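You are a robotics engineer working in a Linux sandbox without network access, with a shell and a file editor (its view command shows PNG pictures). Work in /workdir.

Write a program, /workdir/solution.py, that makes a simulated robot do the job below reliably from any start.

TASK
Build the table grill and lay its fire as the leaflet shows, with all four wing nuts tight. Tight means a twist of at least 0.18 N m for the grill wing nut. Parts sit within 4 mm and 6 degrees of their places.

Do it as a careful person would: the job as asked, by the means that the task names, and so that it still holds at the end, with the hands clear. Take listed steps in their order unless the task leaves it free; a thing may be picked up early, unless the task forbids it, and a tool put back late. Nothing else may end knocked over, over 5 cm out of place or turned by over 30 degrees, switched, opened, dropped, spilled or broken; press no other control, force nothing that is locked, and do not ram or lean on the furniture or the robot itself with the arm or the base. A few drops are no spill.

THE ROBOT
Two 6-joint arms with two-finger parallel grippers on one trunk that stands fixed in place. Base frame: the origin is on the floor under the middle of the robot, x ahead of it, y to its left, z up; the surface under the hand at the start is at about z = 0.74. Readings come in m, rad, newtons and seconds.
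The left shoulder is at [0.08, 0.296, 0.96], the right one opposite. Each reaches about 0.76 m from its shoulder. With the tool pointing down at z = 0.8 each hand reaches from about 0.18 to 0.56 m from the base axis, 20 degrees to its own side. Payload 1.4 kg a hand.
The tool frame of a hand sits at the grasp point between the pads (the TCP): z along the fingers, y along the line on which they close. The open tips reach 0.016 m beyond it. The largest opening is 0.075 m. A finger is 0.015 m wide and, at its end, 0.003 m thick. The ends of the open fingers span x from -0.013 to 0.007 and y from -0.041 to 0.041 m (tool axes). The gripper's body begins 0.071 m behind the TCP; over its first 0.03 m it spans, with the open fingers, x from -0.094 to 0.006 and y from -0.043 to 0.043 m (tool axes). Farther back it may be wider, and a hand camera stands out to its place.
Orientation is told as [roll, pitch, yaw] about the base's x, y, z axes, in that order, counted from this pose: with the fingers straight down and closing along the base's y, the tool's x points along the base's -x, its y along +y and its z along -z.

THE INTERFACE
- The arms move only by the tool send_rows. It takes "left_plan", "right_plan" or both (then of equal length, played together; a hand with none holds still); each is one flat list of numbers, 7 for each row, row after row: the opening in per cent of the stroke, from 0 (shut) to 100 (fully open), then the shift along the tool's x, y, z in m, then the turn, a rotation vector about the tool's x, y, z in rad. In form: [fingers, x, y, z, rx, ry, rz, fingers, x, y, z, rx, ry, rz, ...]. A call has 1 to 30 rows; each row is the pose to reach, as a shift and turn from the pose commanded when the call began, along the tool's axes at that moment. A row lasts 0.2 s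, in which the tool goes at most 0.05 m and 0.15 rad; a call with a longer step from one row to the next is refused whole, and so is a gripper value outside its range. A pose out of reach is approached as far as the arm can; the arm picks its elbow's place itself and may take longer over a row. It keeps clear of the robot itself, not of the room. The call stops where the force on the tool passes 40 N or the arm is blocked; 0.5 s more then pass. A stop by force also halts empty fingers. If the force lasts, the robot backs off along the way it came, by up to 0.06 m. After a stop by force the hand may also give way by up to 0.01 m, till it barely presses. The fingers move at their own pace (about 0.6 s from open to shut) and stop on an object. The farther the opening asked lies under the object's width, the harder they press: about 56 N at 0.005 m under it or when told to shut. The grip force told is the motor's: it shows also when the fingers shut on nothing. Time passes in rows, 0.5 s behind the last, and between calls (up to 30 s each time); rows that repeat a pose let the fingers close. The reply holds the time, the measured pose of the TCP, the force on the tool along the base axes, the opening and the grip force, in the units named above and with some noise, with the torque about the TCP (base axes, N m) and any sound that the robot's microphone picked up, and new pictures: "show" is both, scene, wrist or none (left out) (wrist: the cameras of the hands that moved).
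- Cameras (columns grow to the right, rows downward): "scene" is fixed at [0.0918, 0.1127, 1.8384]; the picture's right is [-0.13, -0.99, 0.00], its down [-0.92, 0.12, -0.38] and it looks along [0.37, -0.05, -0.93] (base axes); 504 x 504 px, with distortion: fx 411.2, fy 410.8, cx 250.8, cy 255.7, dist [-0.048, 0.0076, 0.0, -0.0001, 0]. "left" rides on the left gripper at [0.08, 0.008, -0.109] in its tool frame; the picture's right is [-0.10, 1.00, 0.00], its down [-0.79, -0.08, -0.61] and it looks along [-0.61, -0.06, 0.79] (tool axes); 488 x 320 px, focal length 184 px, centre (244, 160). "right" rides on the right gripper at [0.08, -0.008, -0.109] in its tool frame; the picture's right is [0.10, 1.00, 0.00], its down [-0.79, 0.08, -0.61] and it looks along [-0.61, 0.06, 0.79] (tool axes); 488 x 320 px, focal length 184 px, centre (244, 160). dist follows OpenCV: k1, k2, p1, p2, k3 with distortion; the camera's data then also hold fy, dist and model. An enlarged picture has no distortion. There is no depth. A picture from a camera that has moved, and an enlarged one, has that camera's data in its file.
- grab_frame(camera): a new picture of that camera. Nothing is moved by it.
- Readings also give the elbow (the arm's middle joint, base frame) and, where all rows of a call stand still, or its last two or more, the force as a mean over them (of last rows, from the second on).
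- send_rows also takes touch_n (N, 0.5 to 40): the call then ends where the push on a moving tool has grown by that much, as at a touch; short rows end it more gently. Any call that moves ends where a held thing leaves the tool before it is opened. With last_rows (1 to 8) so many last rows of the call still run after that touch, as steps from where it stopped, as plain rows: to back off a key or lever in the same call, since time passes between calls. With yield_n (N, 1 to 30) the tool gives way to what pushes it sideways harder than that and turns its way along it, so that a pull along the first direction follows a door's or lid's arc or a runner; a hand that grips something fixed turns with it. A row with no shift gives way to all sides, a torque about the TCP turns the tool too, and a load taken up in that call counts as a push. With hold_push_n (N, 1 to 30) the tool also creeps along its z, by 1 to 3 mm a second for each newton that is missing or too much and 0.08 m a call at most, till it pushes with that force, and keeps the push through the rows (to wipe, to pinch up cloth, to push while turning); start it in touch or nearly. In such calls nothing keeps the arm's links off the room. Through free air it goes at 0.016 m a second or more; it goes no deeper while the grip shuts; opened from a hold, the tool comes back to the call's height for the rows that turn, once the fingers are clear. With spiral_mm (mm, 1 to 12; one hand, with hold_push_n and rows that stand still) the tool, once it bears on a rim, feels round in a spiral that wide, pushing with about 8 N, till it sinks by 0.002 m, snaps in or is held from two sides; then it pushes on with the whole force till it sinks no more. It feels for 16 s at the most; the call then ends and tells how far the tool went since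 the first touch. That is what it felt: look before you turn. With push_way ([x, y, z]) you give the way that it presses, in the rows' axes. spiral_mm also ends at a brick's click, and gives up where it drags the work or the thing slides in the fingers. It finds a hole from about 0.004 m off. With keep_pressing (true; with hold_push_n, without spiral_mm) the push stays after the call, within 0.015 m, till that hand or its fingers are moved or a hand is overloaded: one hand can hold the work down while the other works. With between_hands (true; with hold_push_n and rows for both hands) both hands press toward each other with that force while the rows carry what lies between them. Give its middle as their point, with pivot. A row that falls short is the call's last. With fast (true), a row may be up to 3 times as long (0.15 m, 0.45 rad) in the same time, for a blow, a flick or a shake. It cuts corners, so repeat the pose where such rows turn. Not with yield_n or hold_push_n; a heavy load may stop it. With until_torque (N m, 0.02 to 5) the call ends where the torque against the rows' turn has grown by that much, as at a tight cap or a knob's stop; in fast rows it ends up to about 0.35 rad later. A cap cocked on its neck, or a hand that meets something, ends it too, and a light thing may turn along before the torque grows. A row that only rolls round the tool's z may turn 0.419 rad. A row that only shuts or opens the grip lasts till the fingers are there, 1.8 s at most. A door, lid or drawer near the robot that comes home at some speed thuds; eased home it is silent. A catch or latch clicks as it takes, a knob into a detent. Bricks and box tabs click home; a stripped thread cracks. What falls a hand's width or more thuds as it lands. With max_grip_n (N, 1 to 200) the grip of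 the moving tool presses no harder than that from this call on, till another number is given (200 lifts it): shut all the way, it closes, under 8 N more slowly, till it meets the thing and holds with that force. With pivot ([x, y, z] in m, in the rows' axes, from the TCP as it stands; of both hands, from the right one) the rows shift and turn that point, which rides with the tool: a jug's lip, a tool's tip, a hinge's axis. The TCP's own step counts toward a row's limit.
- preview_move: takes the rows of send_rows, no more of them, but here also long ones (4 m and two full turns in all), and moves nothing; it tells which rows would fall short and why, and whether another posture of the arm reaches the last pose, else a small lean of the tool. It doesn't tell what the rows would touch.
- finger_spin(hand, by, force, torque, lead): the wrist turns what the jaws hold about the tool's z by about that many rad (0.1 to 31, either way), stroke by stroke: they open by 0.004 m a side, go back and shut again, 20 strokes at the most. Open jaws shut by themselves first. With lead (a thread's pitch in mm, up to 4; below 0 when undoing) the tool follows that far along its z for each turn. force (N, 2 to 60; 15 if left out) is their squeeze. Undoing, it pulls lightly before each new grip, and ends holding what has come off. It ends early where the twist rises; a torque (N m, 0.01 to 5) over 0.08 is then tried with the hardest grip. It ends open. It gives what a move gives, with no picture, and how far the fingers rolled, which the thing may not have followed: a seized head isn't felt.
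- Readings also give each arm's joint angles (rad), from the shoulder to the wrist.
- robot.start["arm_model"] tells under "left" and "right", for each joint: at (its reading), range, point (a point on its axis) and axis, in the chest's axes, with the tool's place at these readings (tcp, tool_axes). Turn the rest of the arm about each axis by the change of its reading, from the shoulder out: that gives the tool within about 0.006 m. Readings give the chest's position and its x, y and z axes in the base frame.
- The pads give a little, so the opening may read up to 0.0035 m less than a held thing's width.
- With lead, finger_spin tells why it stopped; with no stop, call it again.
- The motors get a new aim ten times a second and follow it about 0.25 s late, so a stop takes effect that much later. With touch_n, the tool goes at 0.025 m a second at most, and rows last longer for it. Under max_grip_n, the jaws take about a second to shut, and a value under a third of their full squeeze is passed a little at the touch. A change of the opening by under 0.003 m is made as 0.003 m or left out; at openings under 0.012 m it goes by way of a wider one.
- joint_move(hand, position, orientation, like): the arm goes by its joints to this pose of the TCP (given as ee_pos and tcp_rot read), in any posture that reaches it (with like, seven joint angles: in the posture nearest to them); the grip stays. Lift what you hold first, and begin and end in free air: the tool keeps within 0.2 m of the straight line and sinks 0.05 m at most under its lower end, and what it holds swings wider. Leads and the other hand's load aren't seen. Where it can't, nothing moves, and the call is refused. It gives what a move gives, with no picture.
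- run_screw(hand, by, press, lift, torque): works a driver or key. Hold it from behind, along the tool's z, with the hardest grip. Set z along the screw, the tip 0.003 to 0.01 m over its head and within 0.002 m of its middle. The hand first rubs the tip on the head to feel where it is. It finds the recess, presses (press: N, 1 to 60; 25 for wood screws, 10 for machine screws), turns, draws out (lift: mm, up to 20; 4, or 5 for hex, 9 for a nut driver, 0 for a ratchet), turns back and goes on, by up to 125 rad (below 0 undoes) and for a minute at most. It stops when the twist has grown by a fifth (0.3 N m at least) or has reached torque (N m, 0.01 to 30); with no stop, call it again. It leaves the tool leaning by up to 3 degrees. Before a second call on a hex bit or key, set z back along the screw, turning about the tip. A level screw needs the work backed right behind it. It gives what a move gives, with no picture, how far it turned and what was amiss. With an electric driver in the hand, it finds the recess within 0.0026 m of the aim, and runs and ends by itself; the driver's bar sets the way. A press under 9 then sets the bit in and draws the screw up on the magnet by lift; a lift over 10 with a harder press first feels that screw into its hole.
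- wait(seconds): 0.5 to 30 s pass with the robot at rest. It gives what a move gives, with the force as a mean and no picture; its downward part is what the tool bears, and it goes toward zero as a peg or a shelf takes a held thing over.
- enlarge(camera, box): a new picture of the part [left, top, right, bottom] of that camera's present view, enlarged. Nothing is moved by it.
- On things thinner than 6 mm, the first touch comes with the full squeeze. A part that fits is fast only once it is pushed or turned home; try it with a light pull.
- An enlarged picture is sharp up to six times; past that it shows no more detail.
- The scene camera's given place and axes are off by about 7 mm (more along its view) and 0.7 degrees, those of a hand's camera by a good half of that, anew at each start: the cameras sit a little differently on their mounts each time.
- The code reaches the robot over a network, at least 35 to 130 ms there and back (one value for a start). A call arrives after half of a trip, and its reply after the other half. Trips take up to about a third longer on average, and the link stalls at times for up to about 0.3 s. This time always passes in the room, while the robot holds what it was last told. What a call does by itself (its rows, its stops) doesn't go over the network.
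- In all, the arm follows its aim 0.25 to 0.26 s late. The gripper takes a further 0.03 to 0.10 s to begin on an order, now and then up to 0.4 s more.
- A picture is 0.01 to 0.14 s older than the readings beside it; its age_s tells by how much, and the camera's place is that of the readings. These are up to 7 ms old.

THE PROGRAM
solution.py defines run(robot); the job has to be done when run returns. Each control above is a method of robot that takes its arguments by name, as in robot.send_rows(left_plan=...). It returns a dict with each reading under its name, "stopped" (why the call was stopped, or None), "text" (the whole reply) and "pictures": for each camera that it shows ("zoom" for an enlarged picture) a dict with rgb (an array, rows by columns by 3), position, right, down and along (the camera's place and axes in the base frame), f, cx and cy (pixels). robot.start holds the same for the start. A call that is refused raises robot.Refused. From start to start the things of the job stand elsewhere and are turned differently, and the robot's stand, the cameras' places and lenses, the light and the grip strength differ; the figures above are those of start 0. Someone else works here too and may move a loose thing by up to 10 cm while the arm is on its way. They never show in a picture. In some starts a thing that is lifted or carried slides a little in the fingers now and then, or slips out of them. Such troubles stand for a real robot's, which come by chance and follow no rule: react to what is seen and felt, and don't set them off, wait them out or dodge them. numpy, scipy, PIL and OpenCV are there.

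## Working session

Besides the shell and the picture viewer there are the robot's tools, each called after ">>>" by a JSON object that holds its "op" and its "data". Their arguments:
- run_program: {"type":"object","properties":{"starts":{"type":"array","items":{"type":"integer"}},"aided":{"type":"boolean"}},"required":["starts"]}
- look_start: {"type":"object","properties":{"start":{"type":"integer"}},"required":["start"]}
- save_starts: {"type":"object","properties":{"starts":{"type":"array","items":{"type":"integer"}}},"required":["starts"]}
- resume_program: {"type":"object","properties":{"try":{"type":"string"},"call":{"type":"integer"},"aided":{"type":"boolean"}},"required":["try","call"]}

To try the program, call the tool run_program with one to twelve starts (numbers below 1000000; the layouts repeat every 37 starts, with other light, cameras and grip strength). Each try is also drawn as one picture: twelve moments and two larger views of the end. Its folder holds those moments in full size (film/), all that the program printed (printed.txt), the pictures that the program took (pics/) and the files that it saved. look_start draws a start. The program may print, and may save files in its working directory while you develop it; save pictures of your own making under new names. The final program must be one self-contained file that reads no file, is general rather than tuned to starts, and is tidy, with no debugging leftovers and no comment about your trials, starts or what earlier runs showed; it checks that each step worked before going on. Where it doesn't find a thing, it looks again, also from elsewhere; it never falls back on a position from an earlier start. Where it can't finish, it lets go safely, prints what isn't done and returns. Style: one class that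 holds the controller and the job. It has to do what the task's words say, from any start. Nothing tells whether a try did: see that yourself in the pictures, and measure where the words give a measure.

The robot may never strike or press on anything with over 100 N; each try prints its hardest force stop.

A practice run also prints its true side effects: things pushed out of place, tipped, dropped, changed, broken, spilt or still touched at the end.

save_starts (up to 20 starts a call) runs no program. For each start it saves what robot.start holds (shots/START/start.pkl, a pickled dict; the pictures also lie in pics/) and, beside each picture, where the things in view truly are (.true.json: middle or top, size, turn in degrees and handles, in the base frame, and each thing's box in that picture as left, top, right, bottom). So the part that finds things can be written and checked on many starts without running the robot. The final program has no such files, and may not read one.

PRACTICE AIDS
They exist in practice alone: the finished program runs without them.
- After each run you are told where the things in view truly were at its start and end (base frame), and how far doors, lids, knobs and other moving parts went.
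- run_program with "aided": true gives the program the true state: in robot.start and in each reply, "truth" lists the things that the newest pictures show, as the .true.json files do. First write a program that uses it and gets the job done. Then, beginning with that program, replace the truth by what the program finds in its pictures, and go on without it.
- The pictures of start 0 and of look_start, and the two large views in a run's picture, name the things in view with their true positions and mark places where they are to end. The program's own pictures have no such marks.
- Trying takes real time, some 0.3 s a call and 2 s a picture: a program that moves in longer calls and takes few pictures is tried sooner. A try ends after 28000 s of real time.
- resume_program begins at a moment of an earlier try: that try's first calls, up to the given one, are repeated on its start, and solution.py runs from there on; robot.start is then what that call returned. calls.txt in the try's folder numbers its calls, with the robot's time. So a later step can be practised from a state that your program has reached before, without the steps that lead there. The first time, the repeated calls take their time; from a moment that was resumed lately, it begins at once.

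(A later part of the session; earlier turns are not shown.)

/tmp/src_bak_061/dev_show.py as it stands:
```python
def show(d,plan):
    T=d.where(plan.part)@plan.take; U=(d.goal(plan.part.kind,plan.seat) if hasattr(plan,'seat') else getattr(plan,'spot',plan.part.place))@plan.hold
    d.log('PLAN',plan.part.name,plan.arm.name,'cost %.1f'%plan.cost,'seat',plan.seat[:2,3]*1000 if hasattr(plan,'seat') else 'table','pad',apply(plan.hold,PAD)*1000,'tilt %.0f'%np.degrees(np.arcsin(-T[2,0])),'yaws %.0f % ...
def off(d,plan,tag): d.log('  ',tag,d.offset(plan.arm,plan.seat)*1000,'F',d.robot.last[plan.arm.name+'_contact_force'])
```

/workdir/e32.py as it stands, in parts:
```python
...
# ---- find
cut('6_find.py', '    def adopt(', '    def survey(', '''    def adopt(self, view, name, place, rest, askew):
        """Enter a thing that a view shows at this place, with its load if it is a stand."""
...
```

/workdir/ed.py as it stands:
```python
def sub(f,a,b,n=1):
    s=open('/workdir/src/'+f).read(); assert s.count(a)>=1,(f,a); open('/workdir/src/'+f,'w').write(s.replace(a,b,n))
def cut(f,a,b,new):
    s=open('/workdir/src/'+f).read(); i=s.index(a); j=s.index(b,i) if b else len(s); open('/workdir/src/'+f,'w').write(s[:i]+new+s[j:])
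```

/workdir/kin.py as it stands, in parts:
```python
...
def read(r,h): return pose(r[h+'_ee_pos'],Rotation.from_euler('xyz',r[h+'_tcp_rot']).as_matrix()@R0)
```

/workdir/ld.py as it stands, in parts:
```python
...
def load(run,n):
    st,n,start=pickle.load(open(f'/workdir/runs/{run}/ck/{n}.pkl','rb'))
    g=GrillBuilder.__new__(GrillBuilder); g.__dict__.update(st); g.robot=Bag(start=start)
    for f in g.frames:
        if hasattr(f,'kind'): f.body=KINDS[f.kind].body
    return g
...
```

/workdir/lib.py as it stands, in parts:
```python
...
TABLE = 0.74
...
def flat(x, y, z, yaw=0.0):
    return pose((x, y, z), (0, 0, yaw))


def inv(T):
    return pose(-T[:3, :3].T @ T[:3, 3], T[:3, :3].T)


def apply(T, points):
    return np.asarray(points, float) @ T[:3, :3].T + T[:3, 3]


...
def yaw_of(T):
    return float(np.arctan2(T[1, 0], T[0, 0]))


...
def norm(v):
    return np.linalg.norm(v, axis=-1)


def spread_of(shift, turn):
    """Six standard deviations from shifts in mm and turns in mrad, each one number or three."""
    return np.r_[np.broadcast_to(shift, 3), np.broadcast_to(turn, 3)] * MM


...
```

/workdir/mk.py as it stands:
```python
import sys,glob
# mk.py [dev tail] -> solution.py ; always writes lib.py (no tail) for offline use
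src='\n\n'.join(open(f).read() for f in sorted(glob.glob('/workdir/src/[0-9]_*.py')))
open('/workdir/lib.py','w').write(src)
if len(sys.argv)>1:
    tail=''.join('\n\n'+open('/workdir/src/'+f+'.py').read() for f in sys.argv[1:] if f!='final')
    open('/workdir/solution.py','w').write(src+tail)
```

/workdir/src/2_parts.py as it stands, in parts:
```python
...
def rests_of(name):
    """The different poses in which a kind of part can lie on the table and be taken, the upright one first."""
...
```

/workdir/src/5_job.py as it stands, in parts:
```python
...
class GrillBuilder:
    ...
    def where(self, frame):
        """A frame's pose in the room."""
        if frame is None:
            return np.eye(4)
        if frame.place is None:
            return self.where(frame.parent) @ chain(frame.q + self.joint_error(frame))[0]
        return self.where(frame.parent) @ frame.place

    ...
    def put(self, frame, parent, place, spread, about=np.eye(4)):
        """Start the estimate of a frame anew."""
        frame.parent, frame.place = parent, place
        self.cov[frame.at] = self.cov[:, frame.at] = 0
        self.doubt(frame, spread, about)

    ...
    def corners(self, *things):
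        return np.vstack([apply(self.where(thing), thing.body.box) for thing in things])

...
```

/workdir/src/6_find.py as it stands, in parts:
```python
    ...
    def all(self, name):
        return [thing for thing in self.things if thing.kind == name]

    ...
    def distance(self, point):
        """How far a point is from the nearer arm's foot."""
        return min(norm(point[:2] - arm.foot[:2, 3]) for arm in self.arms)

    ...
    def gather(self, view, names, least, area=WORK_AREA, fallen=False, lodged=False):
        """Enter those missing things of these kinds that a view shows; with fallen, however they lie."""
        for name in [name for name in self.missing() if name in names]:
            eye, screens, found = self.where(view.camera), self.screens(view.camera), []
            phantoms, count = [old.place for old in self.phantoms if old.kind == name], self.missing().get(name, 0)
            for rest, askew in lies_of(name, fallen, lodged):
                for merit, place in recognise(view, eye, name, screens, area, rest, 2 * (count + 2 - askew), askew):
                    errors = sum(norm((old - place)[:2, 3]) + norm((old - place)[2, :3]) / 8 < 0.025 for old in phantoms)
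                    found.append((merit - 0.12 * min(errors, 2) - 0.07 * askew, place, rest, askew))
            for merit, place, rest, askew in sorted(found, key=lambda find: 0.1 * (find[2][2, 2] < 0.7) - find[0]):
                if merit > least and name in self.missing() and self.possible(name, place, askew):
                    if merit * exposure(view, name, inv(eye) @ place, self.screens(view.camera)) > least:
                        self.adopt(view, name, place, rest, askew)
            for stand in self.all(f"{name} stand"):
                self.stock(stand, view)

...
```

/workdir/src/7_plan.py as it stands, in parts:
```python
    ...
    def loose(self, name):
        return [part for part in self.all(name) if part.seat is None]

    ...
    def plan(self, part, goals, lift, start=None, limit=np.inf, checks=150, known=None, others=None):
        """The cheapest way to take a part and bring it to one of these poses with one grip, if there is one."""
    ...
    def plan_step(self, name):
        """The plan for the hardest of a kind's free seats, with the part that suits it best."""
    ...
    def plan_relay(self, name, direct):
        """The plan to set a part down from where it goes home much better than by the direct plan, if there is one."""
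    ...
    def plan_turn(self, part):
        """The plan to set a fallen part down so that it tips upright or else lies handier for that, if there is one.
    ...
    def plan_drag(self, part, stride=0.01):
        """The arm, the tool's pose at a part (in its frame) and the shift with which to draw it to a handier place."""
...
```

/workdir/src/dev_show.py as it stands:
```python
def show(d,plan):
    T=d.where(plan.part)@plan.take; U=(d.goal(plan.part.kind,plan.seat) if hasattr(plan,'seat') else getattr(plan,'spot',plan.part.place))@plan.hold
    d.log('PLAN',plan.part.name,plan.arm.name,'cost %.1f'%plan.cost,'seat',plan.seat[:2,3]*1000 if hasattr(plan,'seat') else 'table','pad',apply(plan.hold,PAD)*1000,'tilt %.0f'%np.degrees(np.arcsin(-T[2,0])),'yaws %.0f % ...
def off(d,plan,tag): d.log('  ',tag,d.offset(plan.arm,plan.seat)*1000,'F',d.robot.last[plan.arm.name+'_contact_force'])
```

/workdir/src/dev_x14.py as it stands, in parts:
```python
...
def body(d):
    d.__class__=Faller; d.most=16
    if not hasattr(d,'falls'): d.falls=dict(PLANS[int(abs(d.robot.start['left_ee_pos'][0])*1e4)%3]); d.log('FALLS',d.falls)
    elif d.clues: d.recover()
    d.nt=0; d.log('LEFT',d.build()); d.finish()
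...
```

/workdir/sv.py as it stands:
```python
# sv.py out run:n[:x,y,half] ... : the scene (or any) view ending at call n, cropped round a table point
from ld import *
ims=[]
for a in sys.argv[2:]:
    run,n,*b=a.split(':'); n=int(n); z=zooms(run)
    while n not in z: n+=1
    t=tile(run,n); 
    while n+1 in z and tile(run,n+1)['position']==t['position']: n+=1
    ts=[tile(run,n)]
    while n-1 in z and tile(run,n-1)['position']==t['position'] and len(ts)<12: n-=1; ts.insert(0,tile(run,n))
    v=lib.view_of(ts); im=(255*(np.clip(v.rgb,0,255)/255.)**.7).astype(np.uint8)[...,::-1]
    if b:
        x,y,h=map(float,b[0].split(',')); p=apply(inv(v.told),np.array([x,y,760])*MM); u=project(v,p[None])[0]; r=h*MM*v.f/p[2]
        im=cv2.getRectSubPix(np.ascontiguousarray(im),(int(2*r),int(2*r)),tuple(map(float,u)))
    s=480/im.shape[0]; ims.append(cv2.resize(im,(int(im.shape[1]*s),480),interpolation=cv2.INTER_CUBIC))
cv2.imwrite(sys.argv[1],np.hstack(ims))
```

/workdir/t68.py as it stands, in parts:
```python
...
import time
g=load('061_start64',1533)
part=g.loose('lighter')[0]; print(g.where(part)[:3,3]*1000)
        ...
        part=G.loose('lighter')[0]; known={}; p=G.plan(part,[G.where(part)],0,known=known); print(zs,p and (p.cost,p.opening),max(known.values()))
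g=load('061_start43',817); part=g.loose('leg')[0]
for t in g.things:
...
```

```bash
cd /workdir && cat src/5_job.py
```

```text
# ---------------------------------------------------------------- the controller and the job

class GrillBuilder:
    """Keeps the estimate of robot and parts, moves the arms and carries out the leaflet's steps.

    A frame has a parent (none for the room), a place in it, and a slice of the filter's covariance.
    """

    def __init__(self, robot):
        self.robot = robot
        self.frames, self.things, self.cov = [], [], np.zeros((0, 0))
        self.plate, self.reply, self.drags = None, robot.start, 0
        self.sites, self.clues, self.phantoms, self.tried = [], [], [], []
        self.scene = self.add_frame("scene", None, told_pose(robot.start["pictures"]["scene"]), spread_of(7, 12))
        self.arms = [self.add_arm(name, side) for name, side in (("left", 1), ("right", -1))]
        self.add_thing("trunk", None, np.eye(4), spread_of(0.1, 0.1))

    # ------------------------------------------------------------ the estimate

    def add_frame(self, name, parent, place, spread, **more):
        first = len(self.cov)
        self.cov = block_diag(self.cov, np.diag(np.square(spread)))
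        self.frames.append(Bag(at=slice(first, len(self.cov)), name=name, parent=parent, place=place, **more))
        return self.frames[-1]

    def add_thing(self, name, parent, place, spread):
        self.things.append(self.add_frame(f"{name} {len(self.frames)}", parent, place, spread, kind=name,
                                          body=KINDS[name].body, seat=None, turned=0.0, tight=False))
        return self.things[-1]

    def add_arm(self, name, side):
        start = self.robot.start
        foot = pose(np.add(start["chest position"], start["arm_model"][name]["point"][0]))
        told = self.told_tool(start, name)
        mount = inv(told) @ told_pose(start["pictures"][name])
        q = joints_for(inv(foot) @ told)
        base = self.add_frame(f"{name} base", None, foot, spread_of(3, 10))
        joints = self.add_frame(f"{name} joints", base, None, JOINT_ERRORS.ravel(), q=q, errors=np.zeros((4, 6)))
        tool = self.add_frame(f"{name} tool", joints, np.eye(4), spread_of(5, 35))
        camera = self.add_frame(name, tool, mount, spread_of((3, 3, 6), 6))
        return Bag(name=name, side=side, foot=foot, mount=mount, base=base, joints=joints, tool=tool, camera=camera,
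                   aim=None, bias=np.zeros(6), friction=FRICTION, opening=STROKE, width=start[f"{name}_grip_width"],
                   held=None, plan=None, empty_bias=None, parked=False)

    @staticmethod
    def told_tool(reply, name):
        return pose(reply[f"{name}_ee_pos"], Rotation.from_euler("xyz", reply[f"{name}_tcp_rot"]).as_matrix()) @ DOWN

    def where(self, frame):
        """A frame's pose in the room."""
        if frame is None:
            return np.eye(4)
        if frame.place is None:
            return self.where(frame.parent) @ chain(frame.q + self.joint_error(frame))[0]
        return self.where(frame.parent) @ frame.place

    @staticmethod
    def joint_error(joints):
        return (joints.errors * error_weights(joints.q)).sum(0)

    def influence(self, frame):
        """How each of the filter's errors moves a frame, as a step of the room."""
        if frame is None:
            return np.zeros((6, len(self.cov)))
        moves = self.influence(frame.parent)
        if frame.place is None:
            _, points, axes = chain(frame.q + self.joint_error(frame))
            turns = carry(self.where(frame.parent)) @ np.c_[np.cross(points, axes), axes].T
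            moves[:, frame.at] = np.hstack([turns * weights for weights in error_weights(frame.q)])
        else:
            moves[:, frame.at] = carry(self.where(frame))
        return moves

    def correct(self, change):
        for frame in self.frames:
            if frame.place is None:
                frame.errors = frame.errors + change[frame.at].reshape(4, 6)
            else:
                frame.place = frame.place @ step(change[frame.at])

    def doubt(self, frame, spread, about=np.eye(4)):
        """Add uncertainty to a frame, given at a pose in its own axes."""
        moves = carry(about) * spread
        self.cov[frame.at, frame.at] += moves @ moves.T

    def put(self, frame, parent, place, spread, about=np.eye(4)):
        """Start the estimate of a frame anew."""
        frame.parent, frame.place = parent, place
        self.cov[frame.at] = self.cov[:, frame.at] = 0
        self.doubt(frame, spread, about)

    def lay(self, thing, place, within=3):
        """Start the estimate of a thing anew as lying on the table, within so many mm of a pose."""
        self.put(thing, None, place, spread_of((within, within, 0.2), (2, 2, 50)), pose(turn=place[:3, :3].T))

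    def note_posture(self, arm, told):
        """Take a new reading of the tool; the passing joint errors fade with the way that was gone."""
        joints = arm.joints
        q = joints_for(inv(arm.foot) @ told)
        if np.isnan(q).any():
            return
        keep = np.repeat(np.exp(-abs(q - joints.q).sum() / np.array([np.inf, np.inf, 1.0, 0.006])), 6)
        joints.q, joints.errors = q, joints.errors * keep.reshape(4, 6)
        self.cov[joints.at] *= keep[:, None]
        self.cov[:, joints.at] *= keep
        self.cov[joints.at, joints.at] += np.diag(JOINT_ERRORS.ravel() ** 2 * (1 - keep ** 2))

    # ------------------------------------------------------------ seeing

    def picture(self, camera, box, zoom):
        """A view of a box of a camera's picture, pieced together from enlargements."""
        size = np.array(self.robot.start["pictures"][camera.name]["rgb"].shape[1::-1])
        low, high = np.clip(box, 0, size)
        tile = np.ceil(size / np.clip((size / np.maximum(high - low, 1)).min(), zoom, 5.9))
        spare = np.maximum(tile - (high - low), 0) / 2
        first, last = np.clip([low - spare, high + spare - tile], 0, size - tile)
        counts = np.ceil((last - first - 4).clip(0) / (tile - 6)).astype(int) + 1
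        tiles = [self.robot.enlarge(camera=camera.name, box=[int(n) for n in (u, v, u + tile[0], v + tile[1])])
                 ["pictures"]["zoom"] for u in np.linspace(first[0], last[0], counts[0])
                 for v in np.linspace(first[1], last[1], counts[1])]
        view = view_of(tiles)
        view.camera = camera
        for arm in self.arms:
            if camera is arm.camera:
                self.note_posture(arm, view.told @ inv(arm.mount))
        return view

    def picture_of(self, camera, points, margin=0.008, zoom=1.9):
        """A view that holds these points of the room as far as the camera sees them."""
        lens = self.robot.start["pictures"][camera.name]
        seen = apply(inv(self.where(camera)), points)
        pixels = project(Bag(f=lens["f"], centre=np.array([lens["cx"], lens["cy"]])), seen)
        border = margin * lens["f"] / max(seen[:, 2].mean(), 0.1) + 2
        low, high = pixels.min(0) - border, pixels.max(0) + border
        if camera is not self.scene:
            high[1] = min(high[1], 240)
        return self.picture(camera, (low, high), zoom)

    def screens(self, camera, without=()):
        """What may stand in a camera's way: the things and the hands."""
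        back = inv(self.where(camera))
        found = [(thing.body, back @ self.where(thing), 0.0003) for thing in self.things if thing not in without]
        for arm in self.arms:
            tool = back @ self.where(arm.tool)
            if arm.tool not in without:
                found += [(body, tool @ place, 0.001) for body, place in zip(FINGERS, finger_places(arm.width))]
                found.append((HOUSING if camera is arm.camera else PALM, tool, 0.002))
            if camera is not arm.camera and not arm.parked:
                _, points, axes = chain(arm.joints.q)
                for start, end in zip(points[1:3], points[2:4]):
                    along = (end - start) / norm(end - start)
                    limb = pose(start, np.c_[along, axes[1], np.cross(along, axes[1])])
                    found.append((LIMB, back @ arm.foot @ limb, 0))
        return found

    def group(self, thing):
        """A thing with all that rides on it."""
        return [thing] + [other for other in self.things if other.parent is thing]

    def pinched(self, frame):
        """Whether a frame is the shield, held by its faces: its hand sees it on edge, and it can only slide flat."""
        return any(arm.held is frame and frame.kind == "shield" and arm.width < 0.02 for arm in self.arms)

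    def fit(self, view, frame, items, screens):
        """Fit items to a view, within what the estimate allows for their frame."""
        eye, T = self.where(view.camera), self.where(frame)
        moves = carry(inv(T)) @ (self.influence(frame) - self.influence(view.camera))
        corners = np.vstack([apply(place, body.box) for body, place in items])
        ray = np.r_[corners.mean(0) - apply(inv(T), eye[:3, 3]), 0, 0, 0]
        size = norm(np.ptp(corners, axis=0))
        # The models are good to a tenth of a millimetre or two, which tells the more on the distance.
        blur = 0.0002 + 0.0003 * norm(ray)
        noise = np.diag(np.r_[[blur] * 3, [blur / size] * 3] ** 2) + np.outer(ray, ray) * (blur / size) ** 2
        if self.pinched(frame) and frame.parent is view.camera.parent:
            noise += np.diag(spread_of((10, 0, 10), (0, 200, 0)) ** 2)
        spread = np.linalg.cholesky(moves @ self.cov @ moves.T + noise)
        fit = align(view, items, inv(eye) @ T, spread, screens)
        fit.gain = self.cov @ moves.T @ np.linalg.inv(spread).T
        fit.step = spread @ fit.moved
        return fit

    def measure(self, view, frame, items=None, least=SEEN, wide=False):
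        """Update the estimate by a frame's fit in a view. Gives the fit; its score is under least if it failed.

        With wide, a doubtful fit is tried again as if the thing had shifted and the arm erred more than is usual.
        """
        members = [frame] if items else self.group(frame)
        items = items or [(part.body, np.eye(4) if part is frame else part.place) for part in members]
        screens = self.screens(view.camera, members)
        fit = self.fit(view, frame, items, screens)
        if wide and fit.score < 0.7:
            before = self.cov.copy()
            self.unsettle(frame, view.camera)
            second = self.fit(view, frame, items, screens)
            if second.score > max(fit.score + 0.07, least) and len(second.points) > 0.6 * len(fit.points):
                fit = second
            else:
                self.cov = before
        # After a long step the fit is repeated, since the filter is linear only over short ones.
        if fit.score >= least and (norm(fit.step[:3]) > 0.004 or norm(fit.step[3:]) > 0.03):
            self.correct(fit.gain @ fit.moved)
            fit = self.fit(view, frame, items, self.screens(view.camera, members))
        if fit.score >= least:
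            self.correct(fit.gain @ fit.moved)
            self.cov -= fit.gain @ (np.eye(6) - np.linalg.inv(fit.information)) @ fit.gain.T
        return fit

    def unsettle(self, thing, camera):
        """Allow for a thing's having slid in the fingers or on its support, and for an unusual error of the arm."""
        for arm in self.arms:
            if thing is arm.held:
                spread = spread_of((3, 1, 3), (50, 100, 50)) * (ALONG_PADS if self.pinched(thing) else 1)
                return self.doubt(thing, spread, inv(thing.place) @ pose(PAD))
        spread = spread_of(2, 50) if thing.parent else spread_of((3, 3, 0.2), (2, 2, 40))
        self.doubt(thing, spread, pose(turn=self.where(thing)[:3, :3].T))
        for arm in self.arms:
            if camera is arm.camera:
                slow = arm.joints.at.start + np.arange(12, 18)
                self.cov[slow, slow] += 0.008 ** 2

    def corners(self, *things):
        return np.vstack([apply(self.where(thing), thing.body.box) for thing in things])

    def look(self, camera, thing, margin=0.008):
        """Picture a thing and measure it. Gives the fit."""
        return self.measure(self.picture_of(camera, self.corners(thing), margin), thing, wide=True)

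    # ------------------------------------------------------------ moving

    def call(self, control, **arguments):
        reply = self.reply = getattr(self.robot, control)(**arguments)
        for arm in self.arms:
            self.note_posture(arm, self.told_tool(reply, arm.name))
            arm.width = reply[f"{arm.name}_grip_width"]
        for arm in self.arms:
            if arm.held and (arm.width < 0.0007 or "left the tool" in (reply["stopped"] or "")):
                arm.aim, part = None, arm.held
                self.forget(part)
                raise RuntimeError(f"the {part.kind} slipped out of the fingers")
        return reply

    def posture(self, arm, tool):
        """The joint readings at which the tool truly has this pose, or these poses."""
        q = joints_for(inv(self.where(arm.base)) @ tool @ inv(arm.tool.place), 0.008)
        return q - self.joint_error(arm.joints)

    def tools_at(self, arm, postures):
        base, error = self.where(arm.base), self.joint_error(arm.joints)
        return np.array([base @ chain(q + error)[0] @ arm.tool.place for q in postures])

    def anchor(self, arm):
        """Give the arm its aim outright, since rows count from a command that may have drifted from it.

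        After a stop, the aim is where the arm stands.
        """
        if arm.aim is None:
            arm.aim = np.clip(arm.joints.q + arm.bias, *LIMITS)
        T = arm.foot @ chain(arm.aim)[0] @ DOWN
        with suppress(self.robot.Refused):
            self.call("joint_move", hand=arm.name, position=T[:3, 3].tolist(),
                      orientation=Rotation.from_matrix(T[:3, :3]).as_euler("xyz").tolist())

    def send(self, arm, aims, **options):
        """Send one row for each of these aims of the joints. Gives the reason if the robot stopped them."""
        if arm.aim is None:
            self.anchor(arm)
        scale = 3 if options.get("fast") else 1
        path, aims = [arm.aim], np.clip(aims, LIMITS[0] + 0.01, LIMITS[1] - 0.01)
        for aim, length in zip(aims, row_lengths([arm.aim, *aims], 0.047 * scale, 0.143 * scale)):
            path += list(np.linspace(path[-1], aim, int(length) + 2)[1:])
        for first in range(0, len(path) - 1, 30):
            start = inv(chain(path[first])[0])
            rows = [(100 * arm.opening / STROKE, *unstep(start @ chain(q)[0])) for q in path[first + 1:][:30]]
            reply = self.call("send_rows", **{f"{arm.name}_plan": np.ravel(rows).tolist()}, **options)
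            if reply["stopped"] or "out of reach" in reply["text"]:
                arm.aim = None
                return reply["stopped"] or "out of reach"
        arm.aim = path[-1]
        return None

    def drive(self, arm, postures, speed=1.0, learn=0.3, force=(0, 0, 0), **options):
        """Follow a path of postures; each moving joint is aimed ahead by what its friction holds it back."""
        if arm.aim is None:
            self.anchor(arm)
        arm.parked = False
        start = trail = arm.joints.q
        aims, play = [], 0.0012
        for q in paced([start, *postures], speed):
            trail = np.clip(trail, q - play, q + play)
            aims.append(q + arm.bias + arm.friction * (q - trail) / play + bearing(q, force))
        stopped = self.send(arm, aims, **options)
        if not stopped:
            miss = np.where(abs(q - start) > 0.01, q - arm.joints.q, 0).clip(-0.05 * learn, 0.05 * learn)
            arm.bias = np.clip(arm.bias + learn * miss, -0.06, 0.06)
            if not arm.held:
                arm.friction = np.clip(arm.friction + 0.1 * miss * (q - trail) / play, 0.4 * FRICTION, 2 * FRICTION)
        return stopped

    def straight(self, arm, tool, start=None):
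        """Postures along the straight way of the tool to a pose."""
        start = self.where(arm.tool) if start is None else start
        way = unstep(inv(start) @ tool)
        count = int(max(norm(way[:3]) / 0.01, norm(way[3:]) / 0.08)) + 1
        return self.posture(arm, between(start, tool, np.arange(1, count + 1) / count))

    def move(self, arm, tool, speed=0.5, **options):
        """Move the tool straight to a pose."""
        postures = self.straight(arm, tool)
        if leeway(postures).min() < -0.01:
            raise RuntimeError(f"the {arm.name} arm cannot reach its aim")
        return self.drive(arm, postures, speed, **options)

    def nudge(self, arm, tool, points, upward):
        """Bring points of the tool's frame to where that pose has them, by as few joints as pays."""
        _, pivots, axes = chain(arm.joints.q + self.joint_error(arm.joints))
        back = inv(self.where(arm.base))
        here = apply(back @ self.where(arm.tool), points)
        weights = np.array([1, 1, upward]) / np.sqrt(len(points))
        miss = ((apply(back @ tool, points) - here) * weights).ravel()
        levers = np.array([(np.cross(axis, here - pivot) * weights).ravel() for pivot, axis in zip(pivots, axes)]).T
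        choices = []
        for joints in (np.arange(1, 64)[:, None] >> np.arange(6)) & 1:
            used = levers * joints
            change = np.linalg.solve(used.T @ used + 0.01 ** 2 * np.eye(6), used.T @ miss)
            choices.append((norm(miss - used @ change) ** 2 + ((used * LANDING) ** 2).sum() / 2, change))
        return self.drive(arm, [arm.joints.q + min(choices, key=lambda choice: choice[0])[1]])

    def miss(self, arm, tool, points, upward):
        """How far points of the tool's frame are at most from where that pose has them."""
        return norm((apply(tool, points) - apply(self.where(arm.tool), points)) * (1, 1, upward)).max()

    def settle(self, arm, tool, points, within, upward=1.0, tries=5):
        """Nudge till no point is farther than this from its place. Tells whether that was so from the first."""
        for done in range(tries):
            miss = self.miss(arm, tool, points, upward)
            if miss < within:
                return done == 0
            if done == 1 and miss > 0.003:
                self.anchor(arm)
            self.nudge(arm, tool, points, upward)
        return False

    def set_fingers(self, arm, opening, **options):
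        arm.opening = float(np.clip(opening, 0, STROKE))
        if arm.aim is None:
            self.anchor(arm)
        return self.send(arm, [arm.aim], **options)

    def cloud(self, *without):
        """Points on the known things."""
        return np.vstack([apply(self.where(thing), thing.body.cloud) for thing in self.things if thing not in without])

    def hazards(self, arm):
        """Points that a travelling hand keeps clear of; it stays high while a tall thing is not yet found."""
        clouds = [apply(self.where(other.tool), hand_cloud(other.width)) for other in self.arms
                  if other is not arm and other.held]
        if not (self.all("leg stand") and self.all("shield stand")):
            clouds.append(np.mgrid[0.42:0.75:0.01, -0.3:0.5:0.01, 0.835:0.84:0.01].reshape(3, -1).T)
        return np.vstack([self.cloud(arm.held), *clouds])

    def lifted(self, arm, tool, level):
        """The tool raised to a level, and drawn toward the arm's foot if it cannot get there otherwise."""
        top = above(tool, max(level - tool[2, 3], 0))
        inward = (arm.foot - tool)[:3, 3] * (1, 1, 0)
        for pull in np.arange(0, 0.16, 0.015):
            for lean in (0, 0.15, 0.3):
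                turn = pose(turn=lean * np.cross(UP, inward) / norm(inward))
                near = pose(top[:3, 3] + pull * inward / norm(inward), (turn @ top)[:3, :3])
                if leeway(self.posture(arm, near)) > 0.02:
                    return near
        return tool

    def route(self, arm, goal, room=0.02):
        """The lowest way through free air to a posture."""
        ends = self.tools_at(arm, [arm.joints.q, goal])
        cloud = self.hazards(arm)
        load = arm.held and (arm.held.body, arm.held.place)
        width, routes = max(arm.width, arm.opening), []
        for level in (TABLE, *(ends[:, 2, 3].min() + np.arange(0.02, 0.2, 0.025))):
            tops = [self.lifted(arm, end, level) for end in ends]
            path = [arm.joints.q, *self.straight(arm, tops[0], ends[0]), *self.straight(arm, tops[1], ends[1])[::-1]]
            path = np.array([*path, goal])
            path = fine(path[leeway(path) > -0.05], 0.05)
            tools = self.tools_at(arm, path)
            rooms = np.array([hand_clearance(tool, width, cloud, load, room) for tool in tools])
            away = [norm((tools - end)[:, :2, 3]) for end in ends]
            needs = np.minimum(min(rooms[0], 0.005) + 0.4 * away[0], min(rooms[-1], 0.005) + 0.4 * away[1])
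            routes.append(((rooms - needs.clip(None, room)).min(), path))
            if routes[-1][0] > -0.002:
                break
        spare, path = max(routes, key=lambda route: route[0])
        if spare < -0.8 * room:
            raise RuntimeError(f"the {arm.name} arm has no free way")
        return path[1:]

    def open_to(self, arm, opening):
        """Choose the opening for the next move; fingers that would meet something on their way are lifted first."""
        tool, cloud = self.where(arm.tool), self.cloud()
        if min(hand_clearance(tool, width, cloud) for width in np.linspace(arm.width, opening, 8)) < 0.002:
            self.withdraw(arm, 0.03)
        arm.opening = opening

    def travel(self, arm, tool):
        """Take the tool through free air to a pose, with the other arm out of the way unless it holds a part."""
        self.park(*(other for other in self.arms if other is not arm and not other.held))
        goal = self.posture(arm, tool)
        if leeway(goal) < -0.01:
            raise RuntimeError(f"the {arm.name} arm cannot reach its aim")
        stopped = self.drive(arm, self.route(arm, goal))
        if stopped:
            raise RuntimeError(f"the {arm.name} arm was stopped on its way: {stopped}")
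        self.anchor(arm)

    def park(self, *arms):
        """Swing arms aside, with their cameras turned to the table."""
        for arm in arms:
            if not arm.parked:
                aside = np.array([1.5 * arm.side, 0.2, 0.15, -0.35, -0.55 * arm.side, -1.9 * arm.side])
                arm.parked = not self.drive(arm, self.route(arm, aside))
```

```bash
cd /workdir && cat src/4_arm.py; sed -n 255,270p src/8_work.py
```

```text
# ---------------------------------------------------------------- arm and hand

# Joint angles count from the posture with the upper arm upright and the fingers down.
AXES = np.eye(3)[[2, 1, 1, 1, 0, 2]]
LINKS = np.array([(20, 0, 41), (0, 0, 264), (245, 0, 60), (0, 0, -74), (0, 0, 0), (-44, 0, -166.3)]) * MM
LIMITS = np.array([(-2.58, -1.53, -1.05, -3.1, -1.53, -2.06), (2.58, 2.06, 1.48, -0.035, 1.53, 2.06)])
REACH = 0.5111  # from the shoulder to the wrist, with the elbow at its limit
DOWN = pose(turn=(0, PI, 0))
FRICTION = np.array([5, 14, 10, 9, 11, 7.5]) * MM  # rad by which a moving joint trails its aim
LANDING = 0.0025  # rad by which that varies
STIFFNESS = np.array([80, 80, 80, 10, 10, 10])  # N m for each rad
# What the joint readings miss (rad): offset, sag for each N m, a slowly changing rest, and rattle.
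JOINT_ERRORS = np.array([[30] * 6, [5, 5, 5, 20, 20, 20], [4.5] * 6, [0.8] * 6]) * MM
STROKE = 0.075
HOVER = 0.045
LEANS = np.arange(-3, 4) * 0.09
HOOK = 0.008  # how far behind and below an edge the fingers' ends go to draw a part along
PAD = np.array([1.2, 0, 11]) * MM  # the point between the pads that grips, in the tool's frame
JAWS = PAD + np.array([(0, 20, 0), (0, -20, 0), (0, 0, -20)]) * MM
ALONG_PADS = np.array([1, 0, 1, 0, 1, 0])  # the parts of a step that lie in the plane of the pads

# Sections of a finger: z, back and front x, inner and outer distance from the pad's face.
SECTIONS = [[(x, y, z) for x in (back, 7) for y in (inner, outer)] for z, back, inner, outer in (
    (16, -4, 0, 2.8), (-10.8, -25.7, 0, 7.7), (-45, -56.6, 3, 21), (-71, -94, 3, 28))]
FINGER = [np.vstack(SECTIONS[:2]), np.vstack(SECTIONS[1:]), block((-92, -50), (3, 21), (-71, -44))]
FINGER_ENDS, FINGER_ROOTS = [np.vstack(mirrored([np.array(section)], 1)) * MM for section in SECTIONS[:2]]
FINGERS = [shape([solid * (1, side, 1) for solid in FINGER], spacing=3) for side in (1, -1)]
PALM = shape([block((-94, 8), 44, (-135, -71)), block((-85, -3), 40, (-210, -135)),
              block((8, 104), 24, (-135, -94))], spacing=20)
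HOUSING = shape([block((-94, 8), 44, (-135, -71))], spacing=20)
LIMB = shape([block((-50, 310), 42, 50)], spacing=50)


def finger_tip(side):
    """The end of a finger, of which only the outline is looked for."""
    body = shape([np.vstack(SECTIONS[i:i + 2]) * (1, side, 1) for i in (0, 1)], spacing=1)
    height = body.points[:, 2]
    keep = (height > -0.036) & ((abs(body.tangent[:, 2]) > 0.3) | (height > 0.0155))
    for field in ("points", "tangent", "first", "second", "soft", "span"):
        setattr(body, field, getattr(body, field)[keep])
    body.soft[:] = True
    return body


FINGER_TIPS = [finger_tip(1), finger_tip(-1)]


def finger_places(width):
    return [flat(0, side * width / 2, 0) for side in (1, -1)]


def hand_cloud(width):
    """Points on a hand, in its tool's frame."""
    return np.vstack([PALM.cloud, *(apply(place, body.cloud) for body, place in zip(FINGERS, finger_places(width)))])


def chain(q):
    """The tool's pose and the joints' points and axes, from the arm's foot."""
    T, points, axes = np.eye(4), [], []
    for angle, axis, link in zip(q, AXES, LINKS):
        points.append(T[:3, 3])
        axes.append(T[:3, :3] @ axis)
        T = T @ pose(turn=axis * angle) @ pose(link)
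    return T @ DOWN, np.array(points), np.array(axes)


def joints_for(T, slack=0.0):
    """Joint angles for one or many tool poses given from the arm's foot; not numbers beyond the reach and slack."""
    R = T[..., :3, :3] @ DOWN[:3, :3]
    x, y, z = np.moveaxis(T[..., :3, 3] - R @ LINKS[5], -1, 0)
    swing = np.arctan2(y, x)
    cos, sin = np.cos(swing)[..., None], np.sin(swing)[..., None]
    ahead, aside = cos * R[..., 0, :] + sin * R[..., 1, :], cos * R[..., 1, :] - sin * R[..., 0, :]
    pitch = np.arctan2(ahead[..., 2], R[..., 2, 2])
    out = np.hypot(x, y) - LINKS[0, 0] - LINKS[3, 2] * np.sin(pitch)
    up = z - LINKS[0, 2] - LINKS[3, 2] * np.cos(pitch)
    upper, fore = norm(LINKS[1:3])
    with np.errstate(invalid="ignore"):
        reach = np.hypot(out, up)
        reach = np.where((REACH < reach) & (reach < REACH + slack), REACH, reach)
        bend = np.arccos((reach ** 2 - upper ** 2 - fore ** 2) / (2 * upper * fore))
    shoulder = np.arctan2(out, up) - np.arctan2(fore * np.sin(bend), upper + fore * np.cos(bend))
    elbow = bend - np.arctan2(LINKS[2, 0], LINKS[2, 2])
    return np.stack([swing, shoulder, elbow, pitch - shoulder - elbow, -np.arcsin(aside[..., 2].clip(-1, 1)),
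                     np.arctan2(aside[..., 0], aside[..., 1])], -1)


def leeway(q):
    """How far one or many postures are from the nearest joint limit."""
    return np.nan_to_num(np.minimum(q - LIMITS[0], LIMITS[1] - q).min(-1), nan=-1)


def bearing(q, force):
    """By how much the joints are aimed beyond a posture for the fingers to exert a force."""
    tool, points, axes = chain(q)
    return np.cross(axes, apply(tool, PAD) - points) @ force / STIFFNESS


def error_weights(q):
    """How much each of the joint errors counts in a posture; sag goes by the torque of the arm's weight."""
    tool, points, axes = chain(q)
    masses = [(1.2, points[1:3].mean(0)), (1.0, points[2:4].mean(0)), (0.4, points[4]), (0.35, points[5]),
              (0.7, apply(tool, (-0.03, 0, -0.09)))]
    weights = np.ones((4, 6))
    for j in range(6):
        moment = sum(mass * (centre - points[j]) for mass, centre in masses[max(j - 1, 0):])
        weights[1, j] = 9.8 * np.cross(UP, moment) @ axes[j]
    return weights


def tool_pose(position, yaw=0.0, tilt=0.0):
    """A tool pointing down, turned by the yaw, with the fingers tilted away from its camera's side."""
    return flat(*position, yaw) @ pose(turn=(0, -tilt, 0)) @ DOWN


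def above(tool, height):
    """One or many tool poses higher up; close to the trunk, the way up leads away from it."""
    higher = raised(tool, height)
    higher[..., 0, 3] += 0.35 * min(height, HOVER) * (tool[..., 0, 3] < 0.2)
    return higher


@cache
def grips_of(name, fallen=False):
    """All tool poses that take and that then hold a kind of part (in its frame), with the widths and the costs.

    One that has fallen over may be taken from all round, and with the very ends of the fingers; these take the
    fallen shield by its long edges.
    """
    this, grips = KINDS[name], []
    tilts = np.radians(np.arange(-180, 180, 7.5) if fallen else np.arange(-60, 61, 7.5))
    listed = this.grips + this.aslant + this.lying * fallen
    if fallen and name == "shield":
        listed = []
        for x, face, heading, tilt in product((0, 18, -18), (PI / 2, -PI / 2), (0, PI), tilts[abs(tilts) < 0.9]):
            tool = pose((x * MM, 0, 0.049), (face, 0, 0)) @ pointing(heading, tilt, 0)
            grips.append((tool, tool, 0.058, abs(x) / 18))
    for grip, side, tilt, short in product(listed, (PI / 2, -PI / 2), tilts, range(1 + fallen)):
        *point, angle, width, cost = grip
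        middle, back = tool_pose(np.array(point) * MM, angle + side, tilt), pose(-PAD - UP * 0.003 * short)
        if hand_clearance(pose(UP) @ middle @ back, (width + 3) * MM, this.body.cloud + UP, far=0.001) > -0.001:
            axis = 2.8 * middle[2, :3] if name == "nut" else np.eye(3)[0]
            for lean in [0] if grip in this.grips else LEANS:
                grips.append((middle @ pose(turn=lean * axis) @ back, middle @ back, width * MM,
                              cost + short + this.toll * abs(lean)))
    return [np.array(column) for column in zip(*grips)]


def pointing(heading, lean, roll):
    """The tool's pose with the shut fingers' ends on the origin, leaning so that they point along a heading."""
    turn = pose(turn=lean * np.array([np.sin(heading), -np.cos(heading), 0])) @ tool_pose((0, 0, 0), heading + roll)
    ends = apply(turn, FINGER_ENDS)
    return pose(-ends[ends[:, 2] < ends[:, 2].min() + 0.0005].mean(0)) @ turn


def riding(tool, way):
    """How much (0 to 1) fingers that end on the origin tend to ride up on an edge when they move a way."""
    roots = apply(tool, FINGER_ROOTS)
    return np.sin(np.arctan2(roots @ way, roots[:, 2]).max().clip(0, PI / 2)) ** 2


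def between(start, end, shares):
    """Poses on the straight way from one pose to another."""
    turn = rotvec(inv(start) @ end)
    return np.array([pose(start[:3, 3] + share * (end - start)[:3, 3], (start @ pose(turn=share * turn))[:3, :3])
                     for share in shares])


def row_lengths(postures, shift, turn):
    """How many rows of this shift and turn each step of a path takes."""
    tools = [chain(q)[0] for q in postures]
    steps = np.array([unstep(inv(a) @ b) for a, b in zip(tools, tools[1:])])
    return np.maximum(norm(steps[:, :3]) / shift, norm(steps[:, 3:]) / turn)


def resampled(postures, lengths, marks):
    """The postures at these marks along a path whose steps have the given lengths."""
    return np.array([np.interp(marks, np.r_[0, np.cumsum(lengths)], joint) for joint in np.transpose(postures)]).T


def fine(postures, size=0.08):
    """The same path in steps of at most this many rad."""
    lengths = abs(np.diff(postures, axis=0)).max(1) / size + 1e-9
    marks = np.r_[0, np.cumsum(lengths)]
    return resampled(postures, lengths, np.union1d(marks, np.arange(0, marks[-1])))


def paced(postures, speed):
    """A posture for each row along a path, slow at its start, round its corners and at its end."""
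    postures = fine(postures)
    lengths = row_lengths(postures, 0.04 * speed, 0.125 * speed) + 1e-9
    moves = np.flatnonzero(lengths * speed > 0.05)
    ways = np.diff(postures, axis=0)[moves]
    lengths[moves[1:]] += 0.75 * norm(np.diff(ways / norm(ways)[:, None], axis=0)) ** 2
    count = int(lengths.sum() + 2.5) if lengths.sum() > 0.33 else 1
    rows = np.arange(count)
    shares = np.cumsum(np.minimum(1, np.minimum((rows + 1) / 2, (count - rows) / 3)))
    return resampled(postures, lengths, shares / shares[-1] * lengths.sum())


def hand_clearance(tool, width, cloud, load=None, far=0.02):
    """How far the hand, with its load (body, pose in the tool), stays from the cloud and the table.

    The robot keeps its fingers off its own trunk as if they were wide open.
    """
    cloud = cloud[norm(cloud - tool[:3, 3]) < 0.25]
    points = apply(inv(tool), cloud)
    trunk = (cloud[:, 0] < 0.167) & (cloud[:, 2] > 0.775)
    folded = np.c_[points[:, 0], abs(points[:, 1]) - np.where(trunk, STROKE, width) / 2, points[:, 2]]
    corners = [*(np.vstack(FINGERS[i].solids) + (0, side * width / 2, 0) for i, side in enumerate((1, -1))),
               *PALM.solids]
    tips = apply(tool, np.vstack([FINGER_ENDS + place[:3, 3] for place in finger_places(STROKE)]))
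    room = min(clearance(FINGERS[0], folded, far), clearance(PALM, points, far + 0.004) - 0.004,
               clearance(KINDS["trunk"].body, tips, far) if trunk.any() else far)
    if load:
        room = min(room, clearance(load[0], apply(inv(load[1]), points), far))
        corners.append(apply(load[1], load[0].box))
    return min(room, apply(tool, np.vstack(corners))[:, 2].min() - TABLE)
        self.move(arm, raised(spot @ rest @ inv(part.place), -0.005), speed=0.15, learn=0)
        self.let_go(arm, None)
        found = part.place @ inv(rest)
        self.lay(part, flat(*found[:2, 3], spot[2, 3], yaw_of(found)) @ (rest if rest[2, 2] < 0.5 else np.eye(4)))
        self.withdraw(arm)

    def put_aside(self, arm):
        """Set the held part down on the free spot that its grip reaches best, or else where it was taken."""
        part, cloud = arm.held, self.foreseen(arm.held)
        spots = [turn for spot in islice(self.free_spots(part), 100) for turn in turns_of(part.kind, spot)]
        for part.place in (part.place, inv(arm.plan.hold)):
            tools = np.reshape(spots, (-1, 4, 4)) @ inv(part.place)
            costs = self.strain(arm, tools, 0.025)
            for i in np.argsort(costs)[:300]:
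                if costs[i] < np.inf and hand_clearance(tools[i], arm.plan.release, cloud) > 0.001:
                    return self.set_down(arm, spots[i])
```

```bash
cd /workdir && cat > e33.py <<'EOF'
from ed import *
sub('6_find.py','''                    errors = sum(norm((old - place)[:2, 3]) + norm((old - place)[2, :3]) / 8 < 0.025 for old in phantoms)
                    found.append((merit - 0.12 * min(errors, 2) - 0.07 * askew, place, rest, askew))''','''                    false = sum(norm((old - place)[:2, 3]) + norm((old - place)[2, :3]) / 8 < 0.025 for old in phantoms)
                    found.append((merit - 0.12 * min(false, 2) - 0.07 * askew, place, rest, askew))''')
s=open('src/dev_show.py').read().replace("hasattr(plan,'seat')","getattr(plan,'seat',None) is not None"); open('src/dev_show.py','w').write(s)
EOF
python3 e33.py; cat > t70.py <<'EOF'
from ld import *
import time
def P(p): return p and (p.arm.name,'%.1f'%p.cost,'w%.0f o%.0f'%(p.width*1000,p.opening*1000))
g=load('061_start43',817); part=g.loose('leg')[0]
t=time.time(); p=g.plan(part,[g.where(part)],0); print('leg in gap',P(p),P(g.plan_step('leg')),'%.0fs'%(time.time()-t))
t=time.time(); r=g.plan_relay('leg',None); print('relay',P(r),'%.0fs'%(time.time()-t))
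t=time.time(); r=g.plan_turn(part); print('turn',P(r),'%.0fs'%(time.time()-t))
g=load('061_start64',1533); t=time.time(); print('lighter',P(g.plan_step('lighter')),P(g.plan_relay('lighter',g.plan_step('lighter'))),'%.0fs'%(time.time()-t))
for run,n,m in (('061_start54',1689,1728),('061_start45',2435,2473),('061_start38',1536,1767)):
    g=load(run,n); sh=g.all('shield')[0]; pl=pickle.load(open(f'/tmp/pl_{run}_{m}.pkl','rb'))
    g.put(sh,None,pl,spread_of(1,10)); print(run,apply(pl,sh.body.centre)*1000,pl[2,:3]*100,'dist %.2f'%g.distance(apply(pl,sh.body.centre)))
    t=time.time(); p=g.plan(sh,[sh.place],0); print(' grip',P(p),'%.0fs'%(time.time()-t))
    for stride in (.01,.025):
        t=time.time(); d=g.plan_drag(sh,stride); print(' drag',d and (d.arm.name,'%.1f'%d.cost,d.shift*1000,d.press),'%.0fs'%(time.time()-t))
EOF
timeout 550 python3 t70.py
```

```text
leg in gap None None 0s
relay None 1s
turn None 0s
lighter ('right', '9.2', 'w18 o38') ('right', '9.3', 'w18 o38') 3s
061_start54 [674.  109.5 755.1] [ -0.5 -95.   31.1] dist 0.64
 grip None 0s
 drag ('left', '17.3', array([-10.,   0.,   0.]), np.float64(2.5979219742338606)) 4s
 drag ('left', '17.6', array([-23.1,  -9.6,   0. ]), np.float64(2.4120418691810395)) 5s
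061_start45 [673.6 -62.1 750.6] [-18.9 -98.1   4.4] dist 0.66
 grip None 0s
 drag ('right', '17.3', array([-10.,   0.,   0.]), np.float64(2.732930531699426)) 1s
 drag ('right', '16.3', array([-25.,   0.,   0.]), np.float64(1.9411748356101537)) 1s
061_start38 [315.2 -42.5 742.1] [  3.5 -99.5  -8.9] dist 0.36
 grip None 0s
 drag ('left', '6.5', array([-64.7, -26.8,   0. ]), np.float64(1.6002488711565288)) 26s
 drag ('left', '6.5', array([-69.3, -28.7,   0. ]), np.float64(1.6002488711565288)) 24s
```

```bash
cd /workdir && cat > t71.py <<'EOF'
from ld import *
import time
def P(p): return p and (p.arm.name,'%.1f'%p.cost,'w%.0f o%.0f'%(p.width*1000,p.opening*1000))
g=load('061_start43',817); part=g.loose('leg')[0]
for t in g.things:
    if t.kind in('leg','plate','leg stand','shield stand'): print(t.kind,g.where(t)[:3,3]*1000,g.where(t)[:3,2],'%.0f'%np.degrees(yaw_of(g.where(t))))
known={}; p=g.plan(part,[g.where(part)],0,known=known,checks=2000); print(p,len(known),max(known.values(),default=0))
for stride in (.01,.025):
    d=g.plan_drag(part,stride); print(' drag',d and (d.arm.name,'%.1f'%d.cost,d.shift*1000,d.press))
g=load('061_start38',1536); sh=g.all('shield')[0]; pl=pickle.load(open(f'/tmp/pl_061_start38_1767.pkl','rb'))
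print(g.where(g.plate)[:3,3]*1000,np.degrees(yaw_of(g.where(g.plate))), np.degrees(yaw_of(pl)))
g.put(sh,None,pl,spread_of(1,10)); print(g.corners(sh)[:,2]*1000)
known={}; p=g.plan(sh,[sh.place],0,known=known); print(p,len(known),max(known.values(),default=0))
rest=rests_of('shield')[0]; c=apply(pl,sh.body.centre)
for dx in (0,-.02,-.04,-.06):
    sh.place=flat(c[0]+dx,c[1],TABLE,yaw_of(pl@inv(rest)))@rest
    known={}; p=g.plan(sh,[sh.place],0,known=known); print(P(p),len(known),max(known.values(),default=0))
EOF
timeout 550 python3 t71.py; python3 sv.py /tmp/a.png 061_start38:1767 061_start43:817 2>&1 | tail -3; ls runs/061_start43/o | tail -30 | tr '\n' ' '
```

```text
plate [499.   74.9 740.1] [0. 0. 1.] -90
leg stand [625.3 167.  740. ] [0. 0. 1.] -90
leg [555.3 -24.8 745.9] [ 0. -0.  1.] -179
leg [553.3 175.4 745.9] [ 0. -0.  1.] 0
leg [444.8 -25.5 745.5] [ 0. -0.  1.] -179
shield stand [627.9  -4.2 740. ] [-0.  0.  1.] 90
leg [592.8 133.2 748. ] [ 0.1 -1.  -0. ] -144
None 58 (np.float64(-0.01669591688370715), np.float64(0.036000000000000004))
 drag ('left', '12.9', array([-3.8,  9.2,  0. ]), np.float64(1.782278825228753))
 drag ('left', '12.9', array([-9.6, 23.1,  0. ]), np.float64(1.7388083803347592))
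[394.1 124.6 739.9] 86.88084478693024 28.903099952090205
[745.1 742.2 750.  747.  738.2 735.3 743.1 740.1]
None 77 (np.float64(-0.0008138344451074087), np.float64(0.066))
('left', '2.1', 'w58 o75') 40 (np.float64(0.0014999999999999458), np.float64(0.075))
('left', '2.1', 'w58 o75') 40 (np.float64(0.0014999999999999458), np.float64(0.075))
('left', '3.1', 'w58 o75') 50 (np.float64(0.0014999999999999458), np.float64(0.075))
None 78 (np.float64(-0.004092767656376974), np.float64(0.075))
0789.jpg 0794.jpg 0800.jpg 0802.jpg 0806.jpg 0811.jpg 0813.jpg 0817.jpg 0821.jpg 0823.jpg 0834.jpg 0838.jpg 0843.jpg 0845.jpg 0857.jpg 0863.jpg 0873.jpg 0877.jpg 0880.jpg 0883.jpg 0896.jpg 0900.jpg 0905.jpg 0910.jpg 0920.jpg 0924.jpg 0931.jpg 0934.jpg 0946.jpg 0952.jpg 
```

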